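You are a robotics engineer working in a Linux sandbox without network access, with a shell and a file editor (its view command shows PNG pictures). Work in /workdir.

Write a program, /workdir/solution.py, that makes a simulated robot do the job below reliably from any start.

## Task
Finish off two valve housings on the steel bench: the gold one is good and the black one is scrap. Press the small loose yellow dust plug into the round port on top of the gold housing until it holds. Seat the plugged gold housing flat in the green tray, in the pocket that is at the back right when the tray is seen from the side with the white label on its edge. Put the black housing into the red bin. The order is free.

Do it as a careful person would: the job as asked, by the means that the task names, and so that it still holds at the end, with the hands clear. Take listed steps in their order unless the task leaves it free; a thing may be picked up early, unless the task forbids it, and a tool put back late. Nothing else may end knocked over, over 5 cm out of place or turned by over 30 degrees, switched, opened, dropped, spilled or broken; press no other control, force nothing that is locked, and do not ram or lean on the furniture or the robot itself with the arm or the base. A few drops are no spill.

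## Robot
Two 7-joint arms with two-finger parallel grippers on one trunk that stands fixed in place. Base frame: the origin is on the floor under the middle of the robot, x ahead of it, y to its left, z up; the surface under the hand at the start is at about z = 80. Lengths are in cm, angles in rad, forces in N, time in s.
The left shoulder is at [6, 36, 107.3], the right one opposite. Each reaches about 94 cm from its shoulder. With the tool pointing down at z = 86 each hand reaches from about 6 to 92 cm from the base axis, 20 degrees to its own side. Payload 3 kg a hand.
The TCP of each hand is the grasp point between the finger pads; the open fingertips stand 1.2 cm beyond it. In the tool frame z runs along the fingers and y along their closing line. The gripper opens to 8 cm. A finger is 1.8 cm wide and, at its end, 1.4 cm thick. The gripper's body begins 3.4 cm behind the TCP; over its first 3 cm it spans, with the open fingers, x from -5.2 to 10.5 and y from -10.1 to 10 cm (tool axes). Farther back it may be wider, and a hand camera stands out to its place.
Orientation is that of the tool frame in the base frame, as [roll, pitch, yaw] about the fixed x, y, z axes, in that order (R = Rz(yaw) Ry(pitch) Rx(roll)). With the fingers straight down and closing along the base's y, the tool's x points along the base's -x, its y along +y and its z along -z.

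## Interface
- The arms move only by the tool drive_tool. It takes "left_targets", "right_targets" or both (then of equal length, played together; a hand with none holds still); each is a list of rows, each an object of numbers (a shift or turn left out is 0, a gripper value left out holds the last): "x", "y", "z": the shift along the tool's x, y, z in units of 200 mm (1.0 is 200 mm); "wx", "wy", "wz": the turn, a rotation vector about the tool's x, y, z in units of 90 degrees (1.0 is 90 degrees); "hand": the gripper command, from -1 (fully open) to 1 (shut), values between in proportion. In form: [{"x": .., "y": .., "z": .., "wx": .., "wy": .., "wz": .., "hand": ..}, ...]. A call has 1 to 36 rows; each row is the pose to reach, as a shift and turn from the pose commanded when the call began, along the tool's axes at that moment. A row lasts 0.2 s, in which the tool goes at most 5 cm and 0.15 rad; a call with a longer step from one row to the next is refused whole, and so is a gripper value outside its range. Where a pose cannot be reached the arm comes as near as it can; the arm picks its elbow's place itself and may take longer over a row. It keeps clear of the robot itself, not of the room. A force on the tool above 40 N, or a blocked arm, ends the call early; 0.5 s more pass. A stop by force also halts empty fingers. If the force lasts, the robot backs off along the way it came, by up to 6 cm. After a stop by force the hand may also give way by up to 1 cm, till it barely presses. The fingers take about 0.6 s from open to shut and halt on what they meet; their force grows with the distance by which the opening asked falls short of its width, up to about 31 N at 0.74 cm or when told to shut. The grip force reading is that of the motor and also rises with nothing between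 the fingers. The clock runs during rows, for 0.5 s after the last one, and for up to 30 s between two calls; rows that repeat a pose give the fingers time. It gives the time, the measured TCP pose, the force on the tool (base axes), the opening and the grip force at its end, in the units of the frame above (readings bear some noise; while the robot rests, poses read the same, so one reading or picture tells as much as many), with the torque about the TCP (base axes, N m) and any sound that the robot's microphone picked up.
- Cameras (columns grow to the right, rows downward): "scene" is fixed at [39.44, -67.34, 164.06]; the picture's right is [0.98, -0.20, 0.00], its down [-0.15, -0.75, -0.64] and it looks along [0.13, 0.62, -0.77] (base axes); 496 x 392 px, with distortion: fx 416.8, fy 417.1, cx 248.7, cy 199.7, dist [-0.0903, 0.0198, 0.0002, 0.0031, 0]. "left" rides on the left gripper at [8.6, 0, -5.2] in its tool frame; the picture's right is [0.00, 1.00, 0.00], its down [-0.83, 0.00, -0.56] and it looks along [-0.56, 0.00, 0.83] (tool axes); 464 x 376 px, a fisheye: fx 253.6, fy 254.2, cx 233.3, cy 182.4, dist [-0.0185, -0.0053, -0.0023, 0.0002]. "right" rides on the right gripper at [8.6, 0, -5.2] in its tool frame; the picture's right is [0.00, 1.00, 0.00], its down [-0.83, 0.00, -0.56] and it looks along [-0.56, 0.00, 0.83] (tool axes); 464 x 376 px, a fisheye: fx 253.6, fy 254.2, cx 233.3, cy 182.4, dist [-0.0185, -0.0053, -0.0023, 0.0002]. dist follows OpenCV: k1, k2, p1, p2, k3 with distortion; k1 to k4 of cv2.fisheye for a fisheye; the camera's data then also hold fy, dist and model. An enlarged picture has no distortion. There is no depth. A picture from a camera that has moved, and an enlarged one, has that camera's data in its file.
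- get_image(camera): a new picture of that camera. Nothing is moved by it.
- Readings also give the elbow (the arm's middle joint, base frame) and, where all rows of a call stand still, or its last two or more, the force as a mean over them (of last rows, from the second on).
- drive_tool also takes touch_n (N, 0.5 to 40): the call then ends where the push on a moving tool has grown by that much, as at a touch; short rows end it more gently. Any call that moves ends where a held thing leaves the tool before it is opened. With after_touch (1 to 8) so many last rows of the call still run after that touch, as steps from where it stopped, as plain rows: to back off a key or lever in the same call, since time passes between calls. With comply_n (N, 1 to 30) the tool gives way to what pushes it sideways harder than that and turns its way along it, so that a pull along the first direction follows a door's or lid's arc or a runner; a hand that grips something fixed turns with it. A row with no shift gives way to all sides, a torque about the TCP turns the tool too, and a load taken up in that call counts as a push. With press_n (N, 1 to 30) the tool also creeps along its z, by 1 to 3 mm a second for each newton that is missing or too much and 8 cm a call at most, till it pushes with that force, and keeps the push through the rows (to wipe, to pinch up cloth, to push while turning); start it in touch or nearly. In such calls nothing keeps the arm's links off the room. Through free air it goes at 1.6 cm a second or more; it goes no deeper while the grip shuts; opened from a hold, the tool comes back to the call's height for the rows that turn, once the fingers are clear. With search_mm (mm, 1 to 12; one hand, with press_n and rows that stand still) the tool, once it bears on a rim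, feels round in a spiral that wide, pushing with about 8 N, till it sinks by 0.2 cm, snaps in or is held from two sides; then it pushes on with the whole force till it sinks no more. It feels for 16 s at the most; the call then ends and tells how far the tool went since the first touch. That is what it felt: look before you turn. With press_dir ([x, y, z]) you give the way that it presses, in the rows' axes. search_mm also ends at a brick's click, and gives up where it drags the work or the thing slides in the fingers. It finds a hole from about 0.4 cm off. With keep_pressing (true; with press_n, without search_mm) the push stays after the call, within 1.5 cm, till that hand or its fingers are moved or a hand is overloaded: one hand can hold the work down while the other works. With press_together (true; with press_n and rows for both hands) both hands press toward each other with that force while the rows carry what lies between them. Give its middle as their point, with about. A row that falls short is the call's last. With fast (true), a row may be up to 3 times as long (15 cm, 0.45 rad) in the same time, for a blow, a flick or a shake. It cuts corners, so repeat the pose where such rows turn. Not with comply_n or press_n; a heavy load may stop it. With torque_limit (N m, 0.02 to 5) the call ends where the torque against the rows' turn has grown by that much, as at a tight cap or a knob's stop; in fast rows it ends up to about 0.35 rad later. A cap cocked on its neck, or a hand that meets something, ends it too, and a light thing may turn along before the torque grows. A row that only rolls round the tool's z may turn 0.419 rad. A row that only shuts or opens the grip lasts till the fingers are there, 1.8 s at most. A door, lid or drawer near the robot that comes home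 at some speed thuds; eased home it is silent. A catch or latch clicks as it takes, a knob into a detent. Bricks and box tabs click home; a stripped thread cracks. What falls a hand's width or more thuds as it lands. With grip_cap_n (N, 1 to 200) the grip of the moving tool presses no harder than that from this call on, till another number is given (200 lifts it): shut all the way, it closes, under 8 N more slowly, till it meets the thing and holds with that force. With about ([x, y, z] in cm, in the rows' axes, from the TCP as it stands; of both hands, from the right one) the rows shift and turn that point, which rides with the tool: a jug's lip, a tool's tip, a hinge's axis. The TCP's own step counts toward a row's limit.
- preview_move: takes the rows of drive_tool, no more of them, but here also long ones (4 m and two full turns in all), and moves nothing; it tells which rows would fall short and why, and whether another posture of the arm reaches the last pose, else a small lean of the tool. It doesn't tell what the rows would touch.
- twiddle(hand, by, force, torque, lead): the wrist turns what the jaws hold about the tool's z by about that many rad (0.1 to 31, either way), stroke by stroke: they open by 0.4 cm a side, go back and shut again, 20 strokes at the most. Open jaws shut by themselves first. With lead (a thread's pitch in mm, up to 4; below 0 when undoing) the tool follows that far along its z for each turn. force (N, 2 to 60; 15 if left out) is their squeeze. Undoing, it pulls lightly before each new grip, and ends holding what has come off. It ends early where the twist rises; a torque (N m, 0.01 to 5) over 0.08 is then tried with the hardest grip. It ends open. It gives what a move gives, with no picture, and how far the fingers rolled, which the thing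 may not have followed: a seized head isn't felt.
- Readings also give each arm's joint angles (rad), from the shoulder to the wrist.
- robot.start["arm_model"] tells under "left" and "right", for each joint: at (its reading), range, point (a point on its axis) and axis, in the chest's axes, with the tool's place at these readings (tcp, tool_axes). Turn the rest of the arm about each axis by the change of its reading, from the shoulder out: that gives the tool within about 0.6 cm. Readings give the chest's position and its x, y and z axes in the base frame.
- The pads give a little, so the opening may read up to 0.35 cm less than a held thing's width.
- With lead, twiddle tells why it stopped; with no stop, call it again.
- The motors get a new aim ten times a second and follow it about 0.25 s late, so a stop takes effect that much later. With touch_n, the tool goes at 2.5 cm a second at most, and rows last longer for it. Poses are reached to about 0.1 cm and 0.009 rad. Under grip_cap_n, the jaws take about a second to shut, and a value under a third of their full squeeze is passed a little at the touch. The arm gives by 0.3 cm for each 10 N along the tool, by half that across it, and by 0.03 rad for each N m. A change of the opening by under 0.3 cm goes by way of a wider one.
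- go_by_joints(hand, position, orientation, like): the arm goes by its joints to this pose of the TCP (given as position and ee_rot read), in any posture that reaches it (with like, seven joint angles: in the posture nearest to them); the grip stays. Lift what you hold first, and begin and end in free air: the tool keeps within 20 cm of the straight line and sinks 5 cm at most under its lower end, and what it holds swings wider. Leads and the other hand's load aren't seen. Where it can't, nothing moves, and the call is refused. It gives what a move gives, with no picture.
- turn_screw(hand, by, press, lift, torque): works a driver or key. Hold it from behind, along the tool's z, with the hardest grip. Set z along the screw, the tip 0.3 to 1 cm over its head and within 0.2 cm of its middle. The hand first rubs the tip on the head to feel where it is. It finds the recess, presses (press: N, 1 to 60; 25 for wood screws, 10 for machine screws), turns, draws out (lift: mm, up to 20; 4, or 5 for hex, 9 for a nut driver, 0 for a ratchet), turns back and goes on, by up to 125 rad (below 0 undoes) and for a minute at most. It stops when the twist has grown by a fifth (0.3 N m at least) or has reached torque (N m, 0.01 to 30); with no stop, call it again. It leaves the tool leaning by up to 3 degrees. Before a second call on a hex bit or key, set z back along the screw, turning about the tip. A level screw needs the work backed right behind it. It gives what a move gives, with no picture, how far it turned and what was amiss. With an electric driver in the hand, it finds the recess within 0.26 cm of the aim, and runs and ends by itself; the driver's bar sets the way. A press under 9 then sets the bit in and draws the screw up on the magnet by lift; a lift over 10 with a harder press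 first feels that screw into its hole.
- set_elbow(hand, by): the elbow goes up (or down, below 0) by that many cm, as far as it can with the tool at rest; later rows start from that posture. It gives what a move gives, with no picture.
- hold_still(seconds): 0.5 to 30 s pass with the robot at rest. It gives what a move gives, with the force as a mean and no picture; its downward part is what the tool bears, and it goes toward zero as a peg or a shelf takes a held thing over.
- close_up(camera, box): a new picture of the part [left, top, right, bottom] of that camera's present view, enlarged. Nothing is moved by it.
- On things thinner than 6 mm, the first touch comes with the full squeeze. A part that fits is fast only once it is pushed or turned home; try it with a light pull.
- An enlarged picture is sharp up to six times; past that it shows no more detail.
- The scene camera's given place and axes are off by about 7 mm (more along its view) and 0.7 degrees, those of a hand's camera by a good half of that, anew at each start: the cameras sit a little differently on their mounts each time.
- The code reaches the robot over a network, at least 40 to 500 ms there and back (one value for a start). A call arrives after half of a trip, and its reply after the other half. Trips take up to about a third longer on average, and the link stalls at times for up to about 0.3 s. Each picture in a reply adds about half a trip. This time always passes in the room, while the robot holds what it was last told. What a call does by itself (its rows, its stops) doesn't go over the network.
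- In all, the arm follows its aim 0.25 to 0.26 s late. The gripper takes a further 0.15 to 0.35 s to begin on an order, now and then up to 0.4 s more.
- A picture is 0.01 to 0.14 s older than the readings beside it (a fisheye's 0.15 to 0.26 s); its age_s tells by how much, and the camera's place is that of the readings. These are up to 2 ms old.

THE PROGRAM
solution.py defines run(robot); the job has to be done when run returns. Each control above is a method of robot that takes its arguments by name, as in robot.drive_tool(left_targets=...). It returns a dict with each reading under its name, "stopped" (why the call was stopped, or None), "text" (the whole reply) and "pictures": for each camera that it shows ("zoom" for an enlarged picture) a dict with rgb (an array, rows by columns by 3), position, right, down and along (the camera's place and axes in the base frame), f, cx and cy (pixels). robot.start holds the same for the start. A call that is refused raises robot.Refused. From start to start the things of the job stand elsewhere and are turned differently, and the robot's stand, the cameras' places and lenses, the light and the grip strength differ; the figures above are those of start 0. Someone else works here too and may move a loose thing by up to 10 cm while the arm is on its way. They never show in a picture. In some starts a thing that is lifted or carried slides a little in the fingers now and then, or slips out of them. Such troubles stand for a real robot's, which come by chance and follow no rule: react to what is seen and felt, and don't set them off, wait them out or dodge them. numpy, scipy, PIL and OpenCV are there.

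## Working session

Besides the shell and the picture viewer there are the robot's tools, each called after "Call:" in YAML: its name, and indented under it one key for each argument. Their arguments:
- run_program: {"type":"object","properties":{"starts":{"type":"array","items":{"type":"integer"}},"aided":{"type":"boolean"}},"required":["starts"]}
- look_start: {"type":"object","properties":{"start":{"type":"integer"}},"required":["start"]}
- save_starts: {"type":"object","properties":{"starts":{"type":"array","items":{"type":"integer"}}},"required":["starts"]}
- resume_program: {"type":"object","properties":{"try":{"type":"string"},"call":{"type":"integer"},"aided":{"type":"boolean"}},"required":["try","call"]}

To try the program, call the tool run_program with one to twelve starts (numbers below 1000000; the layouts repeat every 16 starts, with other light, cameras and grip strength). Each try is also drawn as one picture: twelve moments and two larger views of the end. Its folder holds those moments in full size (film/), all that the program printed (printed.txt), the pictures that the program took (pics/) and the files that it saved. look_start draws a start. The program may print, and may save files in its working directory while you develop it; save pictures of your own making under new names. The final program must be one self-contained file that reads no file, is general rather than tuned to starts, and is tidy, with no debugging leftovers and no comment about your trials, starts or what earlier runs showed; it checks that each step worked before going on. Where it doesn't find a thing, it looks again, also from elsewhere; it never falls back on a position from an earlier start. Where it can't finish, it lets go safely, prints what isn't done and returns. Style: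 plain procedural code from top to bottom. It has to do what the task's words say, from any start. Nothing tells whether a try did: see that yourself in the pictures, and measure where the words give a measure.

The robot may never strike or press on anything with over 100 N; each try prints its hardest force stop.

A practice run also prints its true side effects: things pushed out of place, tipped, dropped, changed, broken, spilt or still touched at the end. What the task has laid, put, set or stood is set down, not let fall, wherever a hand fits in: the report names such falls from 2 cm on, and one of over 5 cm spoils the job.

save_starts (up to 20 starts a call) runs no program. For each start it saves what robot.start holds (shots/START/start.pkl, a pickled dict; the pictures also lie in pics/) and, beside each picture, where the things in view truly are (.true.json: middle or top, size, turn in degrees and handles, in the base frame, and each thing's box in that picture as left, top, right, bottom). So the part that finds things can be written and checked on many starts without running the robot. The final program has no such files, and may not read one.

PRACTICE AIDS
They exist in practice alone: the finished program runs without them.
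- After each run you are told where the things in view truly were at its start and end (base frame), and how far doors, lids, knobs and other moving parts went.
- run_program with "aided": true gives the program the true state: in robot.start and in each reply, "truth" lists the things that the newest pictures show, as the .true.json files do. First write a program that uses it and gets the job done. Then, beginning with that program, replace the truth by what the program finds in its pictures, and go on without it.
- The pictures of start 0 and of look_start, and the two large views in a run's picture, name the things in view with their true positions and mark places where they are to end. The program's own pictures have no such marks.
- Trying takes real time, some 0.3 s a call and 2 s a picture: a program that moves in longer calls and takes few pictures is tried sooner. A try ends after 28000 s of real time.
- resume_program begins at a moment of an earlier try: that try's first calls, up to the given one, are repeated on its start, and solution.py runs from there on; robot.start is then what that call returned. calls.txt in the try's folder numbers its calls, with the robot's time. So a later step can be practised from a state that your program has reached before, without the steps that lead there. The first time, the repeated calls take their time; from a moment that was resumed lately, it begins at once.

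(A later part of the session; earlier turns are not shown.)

```bash
cd /workdir; sed -n 930,1500p dev/main.py
```

```text
    """The tool pose whose fingertips' middle is at this place."""
    return hand_pose(place, yaw, tilt) @ shift(0, 0, -FINGERTIP)


def lying_frame(name):
    """A known thing's pose with its axes renamed so that z is the most upward one, and its size along them."""
    pose = state["known"][name]
    if name == "plug":
        pose = pose @ turn("z", np.degrees(np.arctan2(pose[2, 1], pose[2, 0])))
    up = int(np.argmax(np.abs(pose[2, :3])))
    x, z = np.eye(3)[(up + 1) % 3], np.eye(3)[up] * np.sign(pose[2, up])
    axes = np.column_stack([x, np.cross(z, x), z])
    return pose @ frame(rotation=axes), np.abs(axes.T @ THINGS[name]["size"])


def free_grips(name):
    """The grips that the hand can take on a known thing, cheapest first, as (cost, grip).

    A grip gives the thing's pose in the tool frame, its width between the fingers, and their opening before.
    """
    hand, ground, options = THINGS[name]["hand"], terrain(name), []
    base, sizes = lying_frame(name)
    for yaw in range(0, 360, 30 if sizes[0] == sizes[1] else 90):
        length, size, height = sizes[[1, 0, 2]] if yaw % 180 == 90 else sizes
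        for opening, narrow in ((min(8.0, size + 2.4), 0), (size + 1.2, 1.0)):
            tips = box_skin(fingers(opening))
            for tilt, end, deep in itertools.product(TILTS, (0, -1, 1), (0,) if name == "plug" else (0, 1)):
                depth = 1.07 + 0.45 * deep - 0.9 * abs(np.sin(np.radians(tilt)))
                place = (end * max(length / 2 - 1.1, 0.55), 0, height / 2 - depth)
                goal = base @ turn("z", yaw) @ pinch(place, 0, tilt)
                cost = awkwardness(hand, goal, tips, ground)
                if cost < np.inf:
                    cost += narrow + 0.6 * abs(end) + abs(tilt) / 20 + 0.8 * abs(deep - (abs(tilt) > 30))
                    grip = dict(name=name, pose=inv(goal) @ state["known"][name], size=size, opening=opening)
                    options.append((cost + turning(hand, tool(hand), goal) / 300, grip))
    return sorted(options, key=lambda option: option[0])


def choose_grip(name, goals):
    """The free grip that best serves one of the tool poses which goals(grip, ground) offers; None if none does.

    The grip's home is the pose that the thing has at that goal.
    """
    hand, ground, chosen = THINGS[name]["hand"], terrain(name), (np.inf, None)
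    for cost, grip in free_grips(name):
        if cost < chosen[0]:
            further, goal = best(goals(grip, ground))
            if further < np.inf:
                way = [lifted(pose, 3) for pose in (state["known"][name] @ inv(grip["pose"]), goal)]
                further += turning(hand, *way) / 200 + 0.5 * sum(strain(hand, pose) == np.inf
                                                                 for pose in between(hand, way, 6, 15))
                chosen = best([chosen, (cost + further, dict(grip, home=goal @ grip["pose"]))])
    return chosen[1]


def grasp(name, goals):
    """Grips a known thing so that it can be taken to one of its goals; False if no grip is free."""
    hand = THINGS[name]["hand"]
    grip = choose_grip(name, goals)
    if grip is None:
        return False
    guide = GOLD if name == "plug" and state["plug"] == IN_PORT else name
    on_guide = inv(state["known"][guide]) @ state["known"][name]
    approach = on_guide @ inv(grip["pose"])
    set_opening(hand, grip["opening"])
    travel(hand, lifted(state["known"][guide] @ approach, 4.5))
    off = confirm(hand, guide)
    if off is None or off > 1.0:
        raise RuntimeError(f"the {guide} is no longer where it was seen")
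    move(hand, lifted(state["known"][guide] @ approach, 3.5))
    if feel(hand, lifted(state["known"][guide] @ approach, 0.3)):
        raise RuntimeError(f"the hand met something on its way down to the {name}")
    if (confirm(hand, guide, 0.4) or 0) > 0.5:
        raise RuntimeError(f"the {guide} is no longer where it was seen")
    settle(hand, state["known"][guide] @ approach)
    set_opening(hand, grip["size"] + 0.7)
    squeeze(hand, LIGHT_GRIP if name == "plug" else FULL_GRIP)
    if abs(width(hand) - grip["size"]) > 0.45:
        raise RuntimeError(f"the fingers closed to {width(hand):.1f} cm, not on the {name}")
    origin = state["known"][guide] @ on_guide
    pose = inv(tool(hand)) @ origin
    pose[1, 3] = grip["pose"][1, 3]
    state["held"][hand] = dict(grip, pose=pose, origin=origin)
    state["last seen"][name] = state["known"].pop(name)[:3, 3]
    return True


def measure_load(hand):
    """Measures where the held thing now sits between the pads."""
    held = state["held"][hand]
    view = close_view(hand, corners(held["name"], tool(hand) @ held["pose"]), 0.8)
    pose, score = fit(held["name"], view["tool"] @ held["pose"], [view], BETWEEN_PADS, 0.8,
                      axes=view["tool"][:3, :3], least_seen=0.1)
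    if score < 0.55:
        raise RuntimeError(f"the {held['name']} can't be made out in the fingers")
    held["pose"] = inv(view["tool"]) @ pose


def release(hand, height=5):
    """Opens the fingers, notes where the thing was left, and lifts the hand off it."""
    held, state["held"][hand] = state["held"][hand], None
    set_opening(hand, min(8, width(hand) + 1.6))
    if held:
        state["known"][held["name"]] = tool(hand) @ held["pose"]
    rise(hand, height)


def set_down(hand, pose):
    """Takes the held thing to this pose, lowers it until it touches, and lets it go."""
    goal = pose @ inv(state["held"][hand]["pose"])
    travel(hand, lifted(goal, 2.5))
    feel(hand, lifted(goal, -1.0), 0.2)
    release(hand)


# ---------------------------------------------------------------- things that lie badly

def free_places(name):
    """Places on the bench between the things of the job, as (cost, place); those with room round them are cheap."""
    room = distance_transform_edt(terrain(name)[..., 1] < state["bench"] + 0.2) * MAP_CELL
    hull = cv2.convexHull(np.array(state["sites"] + [state["known"][name][:2, 3]], np.float32))
    return [(max(0, 10 - room[tuple(cells(place))]) + norm(place - state["known"][name][:3, 3]) / 15, place)
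            for place in map_points(state["bench"], 8) if cv2.pointPolygonTest(hull, tuple(place[:2]), True) > 2.5]


def bench_goals(grip, ground, place):
    """Tool poses that set the held thing on the bench at this place; the more upright it is, the cheaper."""
    name, options = grip["name"], []
    hand, tips = THINGS[name]["hand"], box_skin(fingers(grip["size"] + 1.6))
    for offset, tilt in itertools.product(range(-120, 121, 40), TILTS):
        pose = hand_pose((0, 0, 0), middle_yaw(hand, place) + offset, tilt) @ grip["pose"]
        pose[:3, 3] = 0
        pose[:3, 3] = *place[:2], rest_height(name, pose)
        goal = pose @ inv(grip["pose"])
        angle = min(lean(pose), 180 - lean(pose)) if name == BLACK else lean(pose)
        options.append((awkwardness(hand, goal, tips, ground, 0.15) + angle / 5, goal))
    return options


def drag_clear(name, place):
    """Draws a thing toward a free place with the shut fingertips on its top."""
    hand, ground, tips, options = THINGS[name]["hand"], terrain(name), box_skin(fingers(0)), []
    base, sizes = lying_frame(name)
    way = (place - base[:3, 3]) * (1, 1, 0)
    way = unit(way) * min(norm(way), 7)
    for x, y, yaw, tilt in itertools.product((0, -1, 1), (0, -1, 1), range(0, 360, 15), TILTS[::2]):
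        point = apply(base, np.r_[np.maximum(sizes[:2] / 2 - 0.9, 0) * (x, y), sizes[2] / 2])
        start = pinch(point, yaw, tilt) @ shift(0.9 * np.sign(tilt), 0, 0)
        cost = max(awkwardness(hand, shift(*(share * way)) @ start, tips, ground) for share in (0, 0.5, 1))
        options.append((cost + abs(tilt) / 20 + 0.5 * (abs(x) + abs(y)), start))
    start = cheapest(options, f"the {name} lies where the hand can't get at it")
    travel(hand, lifted(start, 4))
    set_opening(hand, 0)
    if not feel(hand, lifted(start, -0.6), 0.3):
        raise RuntimeError(f"the {name} is no longer where it was seen")
    goal = shift(*way) @ tool(hand)
    drive(hand, steps(hand, [goal], 0.5, 3.0), press_n=6, press_dir=(-goal[2, :3]).tolist())
    state["aim"][hand] = tool(hand)
    rise(hand, 5)


def put_right(name):
    """Brings a thing that lies badly to a free place on the bench, as nearly upright as one grip can."""
    hand = THINGS[name]["hand"]
    place = cheapest(free_places(name), "there is no free place on the bench")
    if grasp(name, lambda grip, ground: bench_goals(grip, ground, place)):
        rise(hand, LIFT)
        set_down(hand, state["held"][hand]["home"])
    else:
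        drag_clear(name, place)


# ---------------------------------------------------------------- the black housing

def bin_goals(grip, ground):
    """The lowest tool poses in the bin. The hand is wider than the bin, so a wall goes between it and its camera."""
    pose, options = state["known"]["bin"], []
    load = apply(grip["pose"], box_skin(HOUSING))
    tips = np.vstack([box_skin(fingers(min(8, grip["size"] + 1.6))), load])
    for yaw, side in ((0, -1), (180, 1)):
        goal = pose @ hand_pose((side * 3.3, -2.4, BIN_RIM - 8.3), yaw, 12)
        gap = apply(goal, load)[:, 2].min() - pose[2, 3] - BIN_FLOOR
        touching = lifted(goal, max(0, -gap))
        fall = (goal @ grip["pose"])[2, 3] + max(0, -gap) - pose[2, 3] - BIN_FLOOR - 1.05
        cost = strain("right", lifted(touching, 14.5)) + 2 * max(0, gap + 0.2) + fall
        clear = headroom("right", lifted(touching, 0.5), tips, ground)[0] > 0
        options.append((cost + strain("right", touching) if clear else np.inf, touching))
    return options


def bin_holds_housing():
    """Looks down into the bin for a dark patch that isn't red."""
    place = state["known"]["bin"][:3, 3]
    goal = view_pose("right", place, coordinates("right", tool("right"))[3], 34, 30, skip="bin")
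    travel("right", LOOKOUTS["right"][0] if goal is None else goal)
    if confirm("right", "bin", 1.5) is None:
        del state["known"]["bin"]
        raise RuntimeError("the bin is no longer where it was seen")
    view = wide_view("right")
    points = apply(state["known"]["bin"], grid(np.arange(-6, 6, 0.25), np.arange(-10, 10, 0.25), [BIN_FLOOR + 1]))
    pixels = project(view, points[~hidden(view, points, "bin")])
    dark = (sample(tint(view, "black"), pixels) > 0.8) & (sample(tint(view, "red"), pixels) < 0.6)
    return dark.sum() * 0.25 ** 2 > 4


def scrap_housing():
    """Sets the black housing down in the bin; tells whether it is there."""
    if "bin" not in state["known"]:
        find("bin")
    if BLACK not in state["known"] and bin_holds_housing():
        return True
    find(BLACK)
    find("bin")
    if (np.abs(apply(inv(state["known"]["bin"]), state["known"][BLACK][:3, 3])) < (6, 10, BIN_RIM)).all():
        return True
    if not grasp(BLACK, bin_goals):
        put_right(BLACK)
        return False
    rise("right", LIFT)
    held = state["held"]["right"]
    in_bin = inv(state["known"]["bin"]) @ held["home"] @ inv(held["pose"])
    for _ in range(3):
        travel("right", lifted(state["known"]["bin"] @ in_bin, 14.5))
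        off = confirm("right", "bin", 1.5)
        if off is not None and off < 1.5:
            break
        if off is None and spot("right", "bin") is None:
            raise RuntimeError("the bin is no longer where it was seen")
    else:
        raise RuntimeError("the bin does not stay where it was seen")
    goal = state["known"]["bin"] @ in_bin
    settle("right", lifted(goal, 14), 0.25)
    lowest = lifted(goal, state["known"]["bin"][2, 3] + BIN_RIM - 8.3 - goal[2, 3])
    if not feel("right", lifted(goal, 1.5)):
        feel("right", lowest, 0.15)
    if tool("right")[2, 3] > goal[2, 3] + 4:
        rise("right", 4)
        raise RuntimeError("the hand met something on its way into the bin")
    release("right", 13)
    del state["known"][BLACK]
    return bin_holds_housing()


# ---------------------------------------------------------------- the plug

def port_goals(grip, ground):
    """Tool poses that hold the plug home in the port; the camera should see most of the housing before the plug."""
    housing, tips, options = state["known"][GOLD], box_skin(fingers(grip["size"] + 1.6)), []
    for spin in range(0, 360, 20):
        goal = housing @ PLUG_SEAT @ turn("z", spin) @ inv(grip["pose"])
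        cost = awkwardness("left", goal, tips, ground, 0.15)
        options.append((cost + 1.5 * max(0, -goal[:3, 0] @ housing[:3, 0]), goal))
    return options


def look_for_plug_in_port():
    """Looks across the gold housing from low down, where a plug in its port shows beyond its outline."""
    pose, votes = state["known"][GOLD], []
    points = apply(pose @ PLUG_SEAT, grid(*[np.linspace(-0.3, 0.3, 3)] * 2, np.linspace(0.2, 0.8, 3)))
    across = np.degrees(np.arctan2(pose[1, 0], pose[0, 0])) + np.array([-115, -65, 65, 115, -90, 90])
    middle = middle_yaw("left", pose[:3, 3])
    for offset in sorted((across - middle + 180) % 360 - 180, key=abs):
        goal = view_pose("left", pose[:3, 3], middle + offset, -25, 18, skip=GOLD)
        if goal is None:
            continue
        travel("left", goal)
        view = close_view("left", points, 2.0)
        free = ~hidden(view, points, GOLD) & ~crossed(placed(pose, HOUSING), eye(view), points, margin=0.12)
        if free.sum() >= 5:
            votes.append(np.median(sample(tint(view, "yellow"), project(view, points[free]))) > 0.45)
        if votes.count(False) == 2:
            state["plug"] = LOOSE_PLUG
            return
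        if votes.count(True) == 2:
            state["plug"] = FAST if state["plug"] == FAST else IN_PORT
            return


def plug_holds():
    """A light pull on the gripped plug: if it holds, the housing rises with it."""
    confirm("left", GOLD, 0.4)
    pose, start = state["known"][GOLD], tool("left")
    move("left", lifted(start, 0.7))
    risen, score = fit(GOLD, lifted(pose, 0.35), [close_view("left", corners(GOLD, pose))],
                       (0.03, 0.03, 1, 0.05, 0.05, 0.01), 0.7, least_seen=0.1)
    if score < 0.5 or (risen @ PLUG_SEAT)[2, 3] - (pose @ PLUG_SEAT)[2, 3] < 0.35:
        state["plug"] = LOOSE_PLUG
        return False
    state["plug"] = FAST
    feel("left", lifted(start, -0.15), 0.12)
    release("left")
    del state["known"]["plug"]
    return True


def press_plug():
    """Presses the loose plug into the port of the gold housing until it holds."""
    find(GOLD)
    if lean(state["known"][GOLD]) > 4:
        return put_right(GOLD)
    if state["plug"] == IN_PORT or "plug" not in state["known"]:
        look_for_plug_in_port()
    if state["plug"] == IN_PORT:
        state["known"]["plug"] = state["known"][GOLD] @ PLUG_SEAT
    else:
        find("plug")
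    if not grasp("plug", port_goals):
        beside = norm(state["known"]["plug"][:3, 3] - state["known"][GOLD][:3, 3]) < 6
        return put_right(GOLD if beside and lean(state["known"]["plug"]) < 135 else "plug")
    held, forces = state["held"]["left"], [16, 22, 28]
    home = inv(state["known"][GOLD]) @ held["home"]
    if state["plug"] == IN_PORT:
        squeeze("left", FULL_GRIP)
        if plug_holds():
            return
        squeeze("left", LIGHT_GRIP)
    rise("left", LIFT)
    for _ in range(6):
        travel("left", lifted(state["known"][GOLD] @ home @ inv(held["pose"]), PLUG_STEM + 1.7))
        off = confirm("left", GOLD)
        if off is None:
            raise RuntimeError("the gold housing is no longer where it was seen")
        if off > 1.0:
            continue
        measure_load("left")
        goal = state["known"][GOLD] @ home @ inv(held["pose"])
        move("left", lifted(goal, PLUG_STEM + 1.2))
        settle("left", lifted(goal, PLUG_STEM + 0.3), 0.08)
        call("drive_tool", left_targets=[{}] * 5, press_n=forces[0], search_mm=3, grip_cap_n=FULL_GRIP,
             press_dir=(-goal[2, :3]).tolist())
        state["aim"]["left"] = tool("left")
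        check_hold("left")
        if plug_holds():
            return
        squeeze("left", LIGHT_GRIP)
        rise("left", 1.5)
        forces = forces[1:] or forces
    raise RuntimeError("the plug does not hold in the port")


# ---------------------------------------------------------------- the gold housing

def pocket_goals(grip, ground):
    """The two tool poses that seat the housing in its pocket."""
    tips = box_skin(fingers(min(8, grip["size"] + 1.6)))
    goals = [state["known"]["tray"] @ SEAT @ turn("z", yaw) @ inv(grip["pose"]) for yaw in (0, 180)]
    return [(awkwardness("left", goal, tips, ground, 0.1), goal) for goal in goals]


def is_seated():
    local = inv(state["known"]["tray"] @ SEAT) @ state["known"][GOLD]
    return (np.abs(local[:3, 3]) < (0.6, 0.6, 0.3)).all() and lean(local) < 4.5 and abs(local[0, 0]) > 0.98


def seat_housing():
    """True if the plugged gold housing is seen to sit in the back right pocket; else takes it there."""
    find("tray")
    find(GOLD)
    if is_seated():
        look_for_plug_in_port()
        return state["plug"] == FAST
    if not grasp(GOLD, pocket_goals):
        put_right(GOLD)
        return False
    rise("left", LIFT)
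    held = state["held"]["left"]
    home = inv(state["known"]["tray"]) @ held["home"]
    for _ in range(4):
        travel("left", lifted(state["known"]["tray"] @ home @ inv(held["pose"]), 2.0))
        off = confirm("left", "tray")
        if off is None:
            raise RuntimeError("the tray is no longer where it was seen")
        measure_load("left")
        goal = state["known"]["tray"] @ home @ inv(held["pose"])
        settle("left", lifted(goal, 1.3))
        feel("left", lifted(goal, -0.5), 0.15)
        if tool("left")[2, 3] < goal[2, 3] + 0.4:
            break
        move("left", lifted(goal, 2.0))
    else:
        raise RuntimeError("the gold housing does not go into its pocket")
    release("left")
    return False


# ---------------------------------------------------------------- the job

def attempt(text, action, *arguments):
    """Gives what the action gives, or prints why it failed and gives None."""
    try:
        return action(*arguments)
    except (RuntimeError, state["robot"].Refused) as trouble:
        print(f"Could not {text} this time: {trouble}")
        return None


def let_go(hand):
    """After a failure: sets a held thing back where it came from, or else straight down, and lifts the hand."""
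    held = state["held"][hand]
    if held:
        attempt("set the load back", set_down, hand, held["origin"])
    if state["held"][hand]:
        attempt("lower the load", feel, hand, lifted(tool(hand), state["bench"] - tool(hand)[2, 3]))
    if state["held"][hand] or tool(hand)[2, 3] < state["bench"] + 6:
        attempt("lift the hand", release, hand)


def try_step(hand, text, step):
    attempt("park the other hand", park, OTHER[hand])
    done = attempt(text, step)
    if done is None:
        let_go(hand)
    return bool(done)


def run(robot):
    state.update(robot=robot, readings=dict(robot.start), aim={}, white={}, lens={}, calibrated=set(),
                 held={hand: None for hand in SIDE}, mount={hand: np.zeros(6) for hand in SIDE},
                 known={}, filled=[], sites=[], plug=LOOSE_PLUG, bench=80.0, clutter=np.zeros(MAP_CELLS, np.float32))
    state["last seen"] = {}
    scrap, plug, seat = ("put the black housing into the bin", "press the plug into the gold housing",
                         "seat the gold housing in the tray")
    scrapped = seated = False
    attempt("look round", survey, robot)
    for tries in (8, 3):
        for _ in range(tries):
            scrapped = scrapped or try_step("right", scrap, scrap_housing)
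        for _ in range(2 * tries):
            if state["plug"] != FAST:
                try_step("left", plug, press_plug)
            elif not seated:
                seated = try_step("left", seat, seat_housing)
    for hand in SIDE:
        attempt("park a hand", park, hand)
    todo = [text for text, done in ((scrap, scrapped), (plug, state["plug"] == FAST), (seat, seated)) if not done]
    print("Not done: " + "; ".join(todo) if todo else "The job is done.")
```

```bash
cd /workdir; cat dev/hooks.py; cat dev/build.sh dev/off.py dev/cases.py dev/t6.py dev/pick.py dev/sum.sh; ls; ls runs 2>/dev/null | tail -20
```

```text
# ======== development hooks (not in the final program) ========
import pickle as _pickle, time as _time, os as _os, inspect as _inspect
_LOG=[]; _N=[0]; _SHOTS=[]; _CASES=[]
def _p(*a):
    _LOG.append('%5.0f '%state['readings'].get('time_s',0)+' '.join(str(x) for x in a))
def _l(v,n=2): return '['+' '.join('%g'%x for x in np.round(v,n)+0)+']'
def _fmt(T):
    return '%s%s'%(_l(T[:3,3]),_l(Rotation.from_matrix(T[:3,:3]).as_euler('ZYX',degrees=True),0))
def _draw(view,name,pose,text):
    im=np.clip(view['rgb'],0,255).astype(np.uint8).copy()
    pts,_=outline(view,shape(name),pose); W=apply(pose,pts); hid=hidden(view,W,name)
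    for u,h in zip(project(view,W),hid):
        if abs(u).max()<2000: cv2.circle(im,(int(u[0]*16),int(u[1]*16)),14,(255,0,255) if h else (0,255,255),-1,cv2.LINE_AA,4)
    cv2.putText(im,'%d %s'%(len(_SHOTS),text),(3,22),0,0.8,(255,255,255),4); cv2.putText(im,'%d %s'%(len(_SHOTS),text),(3,22),0,0.8,(0,0,0),2)
    _SHOTS.append(cv2.resize(im,(310,310),interpolation=cv2.INTER_AREA))
def _true(name,pose):
    t=state.get('truth') or []
    key={'gold housing':'valve housing','black housing':'valve housing','plug':'dust plug','tray':'part tray','bin':'reject bin'}[name]
    c=[x for x in t if x['name']==key and 'centre' in x]
    return min(c,key=lambda x:norm(np.array(x['centre'])-pose[:3,3])) if c else None
def _truth(name,pose):
    x=_true(name,pose)
    return 'err%s T(%s,%s)'%(_l(pose[:3,3]-x['centre'],1),x.get('yaw'),x.get('tilt')) if x else ''
_depth=[0]
_fit0,_best0,_call0=fit,best_fit,call
def _slim(v): return dict(v,rgb=np.clip(v['rgb']*state['white'][v['hand']]+.5,0,255).astype(np.uint8),tints={})
_SLIM={}
def _wrapfit(f,tag):
    def g(name,*a,**k):
        who=_inspect.stack()[1].function
        if _depth[0]==0: snap=_pickle.loads(_pickle.dumps({q:state[q] for q in ('known','held','mount','white','filled','plug','bench','calibrated')}))
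        _depth[0]+=1
        try: r=f(name,*a,**k)
        finally: _depth[0]-=1
        if _depth[0]==0:
            v=a[1][-1]
            _p('#%d'%len(_SHOTS),who,name.split()[0],_fmt(r[0]),'S%.2f'%r[1],_truth(name,r[0]),('mount %s'%_l(state['mount'][v['hand']]*[1,1,1,57.3,57.3,57.3])) if k.get('mount_too') else '',('inhand '+_fmt(inv(v['tool'])@r[0])) if 'axes' in k else '')
            _CASES.append(dict(n=len(_SHOTS),who=who,tag=tag,name=name,a0=a[0],views=[_SLIM.setdefault(id(x),(x,_slim(x)))[1] for x in a[1]],rest=a[2:],k=k,state=snap,result=r,true=_true(name,r[0]),truth=state.get('truth')))
            _draw(v,name,r[0],'%s %.2f'%(who,r[1]))
        return r
    return g
fit=_wrapfit(_fit0,'fit'); best_fit=_wrapfit(_best0,'best')
def call(control,**k):
    r=_call0(control,**k)
    h='left' if 'left_targets' in k else 'right' if 'right_targets' in k else k.get('hand','left')
    rows=k.get(h+'_targets',[])
    ex=[l for l in r['text'].split('\n') if not l.startswith(('left_','right_','chest','time_s','left joints','right joints'))]
    who=[f.function for f in _inspect.stack()[1:5] if f.function not in ('drive','move')][0]
    _p(' ',h[0],who,len(rows),_l(coordinates(h,tool(h)),1),'w',width(h),'F',_l(r.get(h+'_force'),0),'j',_l(r[h+'_joint angles'][4:],1),*['!! '+e[:260] for e in ex])
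    return r
_look0=look_for_plug_in_port
def look_for_plug_in_port():
    b=state['plug']; _look0(); _p('LOOK',b,'->',state['plug'])
_print0=print
def _dump():
    _N[0]+=1
    _pickle.dump({k:v for k,v in state.items() if k!='robot'},open('state%d.pkl'%_N[0],'wb'))
def print(*a):
    _dump(); _p('PRINT',*a); _print0('%.0fs'%state['readings']['time_s'],*a)
    if sum('PRINT' in l and 'nowhere' in l for l in _LOG)>=2 or _N[0]>12: raise SystemExit
class _Spy:
    def __init__(s,r):
        s.r=r; s.start=r.start; s.Refused=r.Refused
        if not all(h in r.start['pictures'] for h in SIDE):
            s.start=dict(r.hold_still(seconds=0.5)); s.start['pictures']={h:r.get_image(camera=h)['pictures'][h] for h in SIDE}
    def __getattr__(s,n):
        def f(**k):
            r=getattr(s.r,n)(**k)
            if r.get('truth'): state['truth']=r['truth']
            return r
        return f
def _logged(_run0):
  def run(robot):
    t0=_time.time(); c0=_time.process_time()
    try: _run0(_Spy(robot))
    except SystemExit: pass
    finally:
        _p('REAL %.0f CPU %.0f'%(_time.time()-t0,_time.process_time()-c0))
        open('log.txt','w').write('\n'.join(_LOG)+'\n')
        ims=list(_SHOTS)
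        for k in range(0,len(ims),24):
            part=ims[k:k+24]
            while len(part)%6: part.append(np.zeros_like(ims[0]))
            cv2.imwrite('sheet%d.jpg'%(k//24),np.vstack([np.hstack(part[i:i+6]) for i in range(0,len(part),6)])[...,::-1])
        for c in _CASES:
            for v in c['views']:
                if v['rgb'].ndim==3: v['rgb']=cv2.imencode('.png',v['rgb'])[1].ravel()
        _pickle.dump(_CASES,open('cases.pkl','wb'))
  return run
run=_logged(run)
#!/bin/bash
cd /workdir
if [ "$1" = final ]; then cp dev/main.py solution.py; else cat dev/main.py dev/hooks.py $1 > solution.py; fi
python3 -m py_compile solution.py && wc -l solution.py
import sys,pickle,numpy as np
sys.path.insert(0,'/workdir/dev')
import main as M
from main import *
np.set_printoptions(precision=2,suppress=True,linewidth=160)
def load(p):
    state.update(pickle.load(open(p,'rb')))
    if 'plugged' in state: state['plug']=FAST if state['plugged'] else LOOSE_PLUG
from off import *
import glob,copy
def cases(pattern):
    for f in sorted(glob.glob('/workdir/runs/%s/cases.pkl'%pattern)):
        C=pickle.load(open(f,'rb')); done={}
        for c in C:
            c['run']=f.split('/')[-2]
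            for v in c['views']:
                if v['rgb'].ndim==1: v['rgb']=cv2.imdecode(v['rgb'],1).astype(np.float32)/c['state']['white'][v['hand']]
        last=C[-1]['state'] if C else None
        for c in C:
            c['final']=last
            yield c
def enter(c):
    state.update(copy.deepcopy(c['state']))
    state['calibrated']=c['state'].get('calibrated',{h for h in SIDE if c['state']['mount'][h].any()})
    if 'plugged' in c['state']: state['plug']=FAST if c['state']['plugged'] else LOOSE_PLUG
    state.setdefault('clutter',np.zeros(MAP_CELLS,np.float32))
    for v in c['views']: v['tints']={}
from cases import *
import sys
pat=sys.argv[1]; names=sys.argv[2].split(','); whos=sys.argv[3].split(',') if len(sys.argv)>3 else None
for c in cases(pat):
    if c['name'].split()[0] not in names or (whos and c['who'] not in whos): continue
    enter(c)
    r=(best_fit if c['tag']=='best' else fit)(c['name'],c['a0'],c['views'],*c['rest'],**c['k'])
    t=c['true']['centre'] if c['true'] else np.zeros(3)
    print(c['run'],c['n'],c['who'],c['name'][:5],'old %.2f'%c['result'][1],c['result'][0][:3,3]-t,'%3.0f'%lean(c['result'][0]),'new %.2f'%r[1],r[0][:3,3]-t,'%3.0f'%lean(r[0]))
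# usage: pick.py run:n,n,n run:n ...  -> view/a.jpg from the sheets
import sys,cv2,numpy as np
ims=[]
for a in sys.argv[1:]:
    r,ns=a.split(':')
    for n in map(int,ns.split(',')):
        s=cv2.imread('/workdir/runs/%s/sheet%d.jpg'%(r,n//24)); k=n%24
        ims.append(s[k//6*310:k//6*310+310,k%6*310:k%6*310+310])
w=min(6,len(ims)); ims+=[ims[0]*0]*(-len(ims)%w)
cv2.imwrite('/workdir/view/a.jpg',np.vstack([np.hstack(ims[i:i+w]) for i in range(0,len(ims),w)]))
#!/bin/bash
# summary of runs
for d in /workdir/runs/$1; do echo "== $(basename $d) $(tail -1 $d/log.txt)"; grep -h "PRINT\|thud\|left the tool\|40 N\|blocked" $d/log.txt | cut -c1-170; done
__pycache__
dev
mont.py
pics
runs
shots
solution.py
start0
view
014_start6
015_start0
016_start0
017_start0
018_start0
018_start1
019_start2
019_start3
019_start4
019_start5
019_start6
019_start7
019_start8
020_start10
020_start11
020_start12
020_start13
020_start14
020_start15
020_start9
```

```bash
cd /workdir; grep -v "^ *[0-9]*   [lr] " runs/020_start15/log.txt | cut -c1-200 | head -120
```

```text
    4 #0 spot bin [48.37 -21.86 86.84][91 0 0] S0.99 err[0.1 0.1 0.6] T(90.0,0)  
    4 #1 spot tray [70.71 9.86 81.11][87 0 0] S0.90 err[-0.5 -0.1 0.3] T(-92.0,0)  
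    4 #2 spot gold [46.4 1.15 81.58][14 0 0] S0.99 err[-0.6 0 0.5] T(14.0,0)  
    4 #3 spot black [40.07 -8.73 82.51][11 90 -98] S0.76 err[0.3 0.5 1.4] T(109.0,0)  
    4 #4 spot black [69.73 -20.53 87.43][141 90 121] S0.65 err[22.7 -21.6 6.3] T(14.0,0)  
    4 #5 spot black [69.93 23.16 83.69][-43 90 137] S0.33 err[2.4 -4 1.8] T(-88.0,0)  
    4 #6 spot black [71.38 28.92 83.35][96 0 0] S0.32 err[-3.3 1.5 1.5] T(-88.0,0)  
    4 #7 spot black [67.73 -43.14 84.44][-177 0 90] S0.47 err[27.9 -33.9 3.3] T(109.0,0)  
    4 #8 spot black [92.19 -32.48 83.02][91 -1 38] S0.90 err[17.2 -47.1 1.1] T(-92.0,0)  
    4 #9 spot plug [39.32 -11.34 80.13][-53 0 -180] S0.41 err[-9.7 -29.3 -0.9] T(-90.0,0)  
    4 #10 spot plug [48.54 18.07 81.55][-14 0 0] S0.97 err[-0.5 0.1 0.5] T(-90.0,0)  
   16 #11 spot black [92.3 -32.5 82.94][91 -2 38] S0.90 err[45.3 -33.6 1.8] T(14.0,0)  
   20 #12 calibrate black [97.38 -33.11 76.51][91 -2 38] S0.83 err[50.4 -34.2 -4.6] T(14.0,0)  
   20 #13 calibrate black [95.93 -33.16 80.22][92 -2 38] S0.00 err[48.9 -34.3 -0.9] T(14.0,0) mount [0.01 0.83 -1.37 -0.58 -0.31 -0.28] 
   27 #14 calibrate black [92.3 -32.5 82.94][91 -2 38] S0.00 err[45.3 -33.6 1.8] T(14.0,0)  
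   28 #15 calibrate black [91.07 -33.93 83.03][99 -2 38] S0.12 err[44.1 -35 1.9] T(14.0,0)  
   38 #16 calibrate black [98.86 -37.42 74.44][91 -2 38] S0.70 err[51.9 -38.5 -6.7] T(14.0,0)  
   38 #17 calibrate black [98.78 -36.7 78.72][92 -2 38] S0.00 err[51.8 -37.8 -2.4] T(14.0,0) mount [0 1.27 -2.16 -1.98 0.68 0.65] 
   42 #18 spot black [92.35 -40.65 80.47][-40 0 0] S0.38 err[52.6 -31.5 -0.6] T(109.0,0)  
   42 #19 spot black [71.07 -46.45 78.83][-1 0 0] S0.35 err[31.3 -37.3 -2.3] T(109.0,0)  
   42 #20 spot black [40.16 -15.66 81.4][0 0 90] S0.86 err[0.4 -6.5 0.3] T(109.0,0)  
   46 #21 calibrate black [40.16 -15.66 81.4][0 0 90] S0.00 err[0.4 -6.5 0.3] T(109.0,0)  
   50 #22 calibrate black [40.16 -15.66 81.4][0 0 90] S0.00 err[0.4 -6.5 0.3] T(109.0,0)  
   57 #23 calibrate black [40.16 -15.66 81.4][0 0 90] S0.00 err[0.4 -6.5 0.3] T(109.0,0)  
   60 #24 calibrate black [40.16 -15.66 81.4][0 0 90] S0.00 err[0.4 -6.5 0.3] T(109.0,0)  
   64 #25 calibrate black [40.16 -15.66 81.4][0 0 90] S0.00 err[0.4 -6.5 0.3] T(109.0,0)  
   72 #26 calibrate black [40.16 -15.66 81.4][0 0 90] S0.00 err[0.4 -6.5 0.3] T(109.0,0)  
   78 #27 spot black [93.31 -34.91 82.9][-121 90 60] S0.31 err[18.3 -49.5 1] T(-92.0,0)  
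   78 #28 spot black [102.52 -13.92 83.98][179 0 0] S0.62 err[27.5 -28.5 2.1] T(-92.0,0)  
   78 #29 spot black [69.66 -42.74 87.74][-3 0 90] S0.60 err[29.9 -33.5 6.6] T(109.0,0)  
   78 #30 spot black [59.54 -22.17 81.76][90 0 90] S0.78 err[19.7 -13 0.7] T(109.0,0)  
   89 #31 calibrate black [59.54 -22.17 81.76][90 0 90] S0.00 err[19.7 -13 0.7] T(109.0,0)  
   94 #32 calibrate black [59.54 -22.17 81.76][90 0 90] S0.00 err[19.7 -13 0.7] T(109.0,0)  
   99 #33 calibrate black [59.54 -22.17 81.76][90 0 90] S0.00 err[19.7 -13 0.7] T(109.0,0)  
  104 #34 calibrate black [59.65 -21.65 82.22][90 0 90] S0.46 err[19.8 -12.4 1.1] T(109.0,0)  
  107 #35 calibrate black [59.79 -22.17 81.75][90 0 90] S0.01 err[20 -13 0.7] T(109.0,0)  
  116 #36 calibrate black [59.54 -22.17 81.76][90 0 90] S0.00 err[19.7 -13 0.7] T(109.0,0)  
  119 #37 spot black [98.33 -31.08 76.75][89 0 90] S0.68 err[51.3 -32.2 -4.4] T(14.0,0)  
  119 #38 spot black [93.95 -39.48 82.87][96 90 -171] S0.51 err[54.2 -30.3 1.8] T(109.0,0)  
  119 #39 spot black [66.35 -44.57 87.34][-88 90 90] S0.52 err[26.5 -35.4 6.2] T(109.0,0)  
  119 #40 spot black [69.51 -58.19 81.37][-3 0 0] S0.39 err[29.7 -49 0.3] T(109.0,0)  
  119 #41 spot black [23.63 -34.48 83.35][89 -2 130] S0.66 err[-16.2 -25.3 2.3] T(109.0,0)  
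  119 #42 spot black [22.98 -16.73 82.45][84 -11 132] S0.43 err[-16.8 -7.5 1.4] T(109.0,0)  
  127 #43 calibrate black [104.51 -29.22 67.51][90 0 90] S0.75 err[57.5 -30.3 -13.6] T(14.0,0)  
  127 #44 calibrate black [104.99 -29.32 70.88][90 0 90] S0.00 err[58 -30.4 -10.2] T(14.0,0) mount [0.01 1.79 -2.96 -1.01 -0.23 -0.22] 
  135 PRINT Could not put the black housing into the bin this time: the right hand did not get to its goal (stopped in row 9 (right hand): the force on the tool passed its limit at 40 N (the readings 
  142 #45 spot black [92.55 -32.47 82.77][92 -2 -142] S0.92 err[45.6 -33.6 1.7] T(14.0,0)  
  146 #46 calibrate black [97.46 -33.02 76.43][91 -2 -142] S0.84 err[50.5 -34.1 -4.7] T(14.0,0)  
  146 #47 calibrate black [97.28 -33.21 79.33][91 -2 -142] S0.00 err[50.3 -34.3 -1.8] T(14.0,0) mount [0.02 1.05 -1.74 -1.11 -0.44 -0.44] 
  153 #48 calibrate black [92.55 -32.47 82.77][92 -2 -142] S0.00 err[45.6 -33.6 1.7] T(14.0,0)  
  155 #49 calibrate black [90.9 -32.48 82.87][98 -2 -142] S0.13 err[43.9 -33.6 1.8] T(14.0,0)  
  165 #50 calibrate black [98.87 -37.3 74.57][91 -2 -142] S0.69 err[51.9 -38.4 -6.5] T(14.0,0)  
  165 #51 calibrate black [98.74 -36.69 78.75][92 -2 -142] S0.00 err[51.7 -37.8 -2.4] T(14.0,0) mount [0 1.21 -2.06 -1.89 0.63 0.59] 
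  169 #52 spot black [92 -40.4 81.29][138 0 90] S0.41 err[52.2 -31.2 0.2] T(109.0,0)  
  169 #53 spot black [71.18 -46.57 78.75][-2 0 0] S0.37 err[31.4 -37.4 -2.3] T(109.0,0)  
  169 #54 spot black [40.18 -15.62 81.57][0 0 90] S0.84 err[0.4 -6.4 0.5] T(109.0,0)  
  169 #55 spot black [40.1 -8.9 81.41][110 8 -8] S0.95 err[0.3 0.3 0.3] T(109.0,0)  
  176 #56 calibrate black [39.88 -9.05 81.2][102 8 -8] S0.93 err[0.1 0.1 0.1] T(109.0,0)  
  176 #57 calibrate black [39.96 -9.12 81.2][107 8 -8] S0.72 err[0.2 0.1 0.1] T(109.0,0) mount [-0.11 0.19 0.23 0.61 0.02 -0.31] 
  180 #58 calibrate black [40.1 -9.26 81.15][108 8 -8] S0.82 err[0.3 -0.1 0.1] T(109.0,0)  
  180 #59 calibrate black [39.93 -9.34 81.22][109 8 -8] S0.63 err[0.1 -0.1 0.1] T(109.0,0) mount [-0.1 0.04 0.16 0.54 -0.29 -0.33] 
  185 #60 calibrate black [40.17 -9.11 81.44][113 8 -8] S0.82 err[0.4 0.1 0.3] T(109.0,0)  
  185 #61 calibrate black [39.95 -9.2 81.36][111 8 -8] S0.65 err[0.1 0 0.3] T(109.0,0) mount [0.08 0.08 0.02 0.49 -0.32 -0.66] 
  188 #62 calibrate black [39.86 -9.17 81.21][110 8 -8] S0.93 err[0.1 0 0.1] T(109.0,0)  
  188 #63 calibrate black [39.94 -9.2 81.14][110 8 -8] S0.63 err[0.1 0 0] T(109.0,0) mount [0.07 -0.1 0.15 0.26 -0.29 -0.59] 
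  195 #64 spot bin [47.81 -21.93 85.76][91 0 0] S0.74 err[-0.5 0.1 -0.4] T(90.0,0)  
  203 #65 confirm black [39.89 -9.13 81.11][108 8 -8] S0.99 err[0.1 0.1 0] T(109.0,0)  
  208 #66 confirm black [39.89 -9.02 81.08][108 8 -8] S0.95 err[0.1 0.2 0] T(109.0,0)  
  219 #67 confirm bin [47.39 -21.72 85.77][90 0 0] S0.78 err[-0.9 0.3 -0.4] T(90.0,0)  
  235 #68 confirm bin [47.89 -22.11 85.81][91 0 0] S0.61 err[-0.4 -0.1 -0.4] T(91.0,0)  
  235 PRINT Could not put the black housing into the bin this time: the bin is no longer where it was seen
  240 #69 spot bin [47.79 -21.91 85.76][91 0 0] S0.75 err[-0.5 0.1 -0.4] T(91.0,0)  
  243 #70 confirm bin [47.94 -21.91 85.82][92 0 0] S0.71 err[-0.4 0.1 -0.4] T(91.0,0)  
  249 #71 spot gold [46.37 1.14 81.57][14 0 0] S0.99 err[-0.6 0 0.5] T(14.0,0)  
  253 #72 calibrate gold [46.46 1.45 81.33][14 0 0] S1.00 err[-0.5 0.4 0.2] T(14.0,0)  
  253 #73 calibrate gold [46.82 1.15 81.39][14 0 0] S0.99 err[-0.2 0 0.3] T(14.0,0) mount [0.11 0.36 0.29 0.02 -0.05 -0.19] 
  257 #74 calibrate gold [46.97 1.13 81.42][14 0 0] S1.00 err[0 0 0.3] T(14.0,0)  
  257 #75 calibrate gold [46.93 1.29 81.47][14 0 0] S0.99 err[-0.1 0.2 0.4] T(14.0,0) mount [0.29 0.25 0.21 -0.29 -0.05 -0.41] 
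  262 #76 calibrate gold [47 1.05 81.49][14 0 0] S1.00 err[0 -0.1 0.4] T(14.0,0)  
  262 #77 calibrate gold [46.93 1.15 81.23][15 0 0] S1.00 err[-0.1 0.1 0.1] T(14.0,0) mount [0.15 0.14 0.47 -0.21 0.08 -0.75] 
  266 #78 calibrate gold [46.87 1.13 81.28][15 0 0] S1.00 err[-0.1 0 0.2] T(14.0,0)  
  266 #79 calibrate gold [46.91 1.15 81.12][14 0 0] S1.00 err[-0.1 0.1 0] T(14.0,0) mount [0.19 0.02 0.56 -0.39 -0.09 -0.47] 
  273 #80 spot plug [48.94 18.06 81.1][-9 0 0] S0.97 err[-0.1 0.1 0.1] T(-90.0,0)  
  277 #81 measure plug [48.92 18.05 81.1][-4 0 0] S0.82 err[-0.1 0 0.1] T(-90.0,0)  
  283 #82 confirm plug [48.91 18.06 81.04][-3 0 0] S0.91 err[-0.1 0.1 0] T(-90.0,0)  
  287 #83 confirm plug [48.87 18.03 81.04][-5 0 0] S0.92 err[-0.1 0 0] T(-90.0,0)  
  297 #84 confirm gold [46.89 1.17 81.11][14 0 0] S1.00 err[-0.1 0.1 0] T(14.0,0)  
  297 #85 measure_load plug [45.62 0.79 84.87][14 -1 0] S1.00 err[-0.1 0.1 0] T(-71.0,2)  inhand [0.04 -0.11 1.1][64 1 -179]
  302 #86 confirm gold [47.01 1.17 81.11][14 0 0] S1.00 err[-0.1 0.1 0] T(15.0,0)  
  304 #87 plug_holds gold [46.99 1.14 81.75][15 0 -1] S1.00 err[-0.1 0 0.1] T(15.0,0)  
  315 #88 spot tray [71.13 10 80.85][88 0 0] S0.90 err[-0.1 0 0] T(-92.0,0)  
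  315 #89 spot gold [47.05 1.21 81.12][15 0 0] S0.99 err[0 0 0] T(15.0,0)  
  322 #90 measure gold [47.04 1.2 81.06][15 0 0] S0.99 err[-0.1 0 0] T(15.0,0)  
  328 #91 confirm gold [47.07 1.21 81.09][14 0 0] S1.00 err[0 0 0] T(15.0,0)  
  332 #92 confirm gold [47.07 1.23 81.11][14 0 0] S1.00 err[0 0 0] T(15.0,0)  
  344 #93 confirm tray [71.09 10.14 80.81][-92 0 0] S1.00 err[-0.1 0.1 0] T(-92.0,0)  
  344 #94 measure_load gold [74.29 5.36 84.05][-94 -10 0] S0.86 err[-0.2 0.2 0.3] T(-92.0,0)  inhand [0.16 -0.18 0.8][-178 11 -180]
  350 #95 confirm tray [71.09 10.09 80.8][-92 0 0] S0.99 err[-0.1 0.1 0] T(-92.0,0)  
  350 #96 measure_load gold [74.61 5.28 83.41][-91 10 -1] S1.00 err[-0.1 0.1 0] T(-90.0,11)  inhand [0.08 -0.12 1.15][-180 1 180]
  364 #97 spot tray [71.14 10.02 80.86][88 0 0] S0.90 err[-0.1 0 0.1] T(-92.0,0)  
  364 #98 spot gold [74.74 5.13 81.92][-91 0 0] S1.00 err[-0.1 0 0] T(-91.0,0)  
  374 #99 measure gold [74.66 5.15 81.9][-91 0 0] S0.98 err[-0.1 0.1 0] T(-91.0,0)  
  379 LOOK fast -> fast
  383 PRINT The job is done.
  383 REAL 264 CPU 44
```

View /workdir/runs/020_start15/sheet0.jpg

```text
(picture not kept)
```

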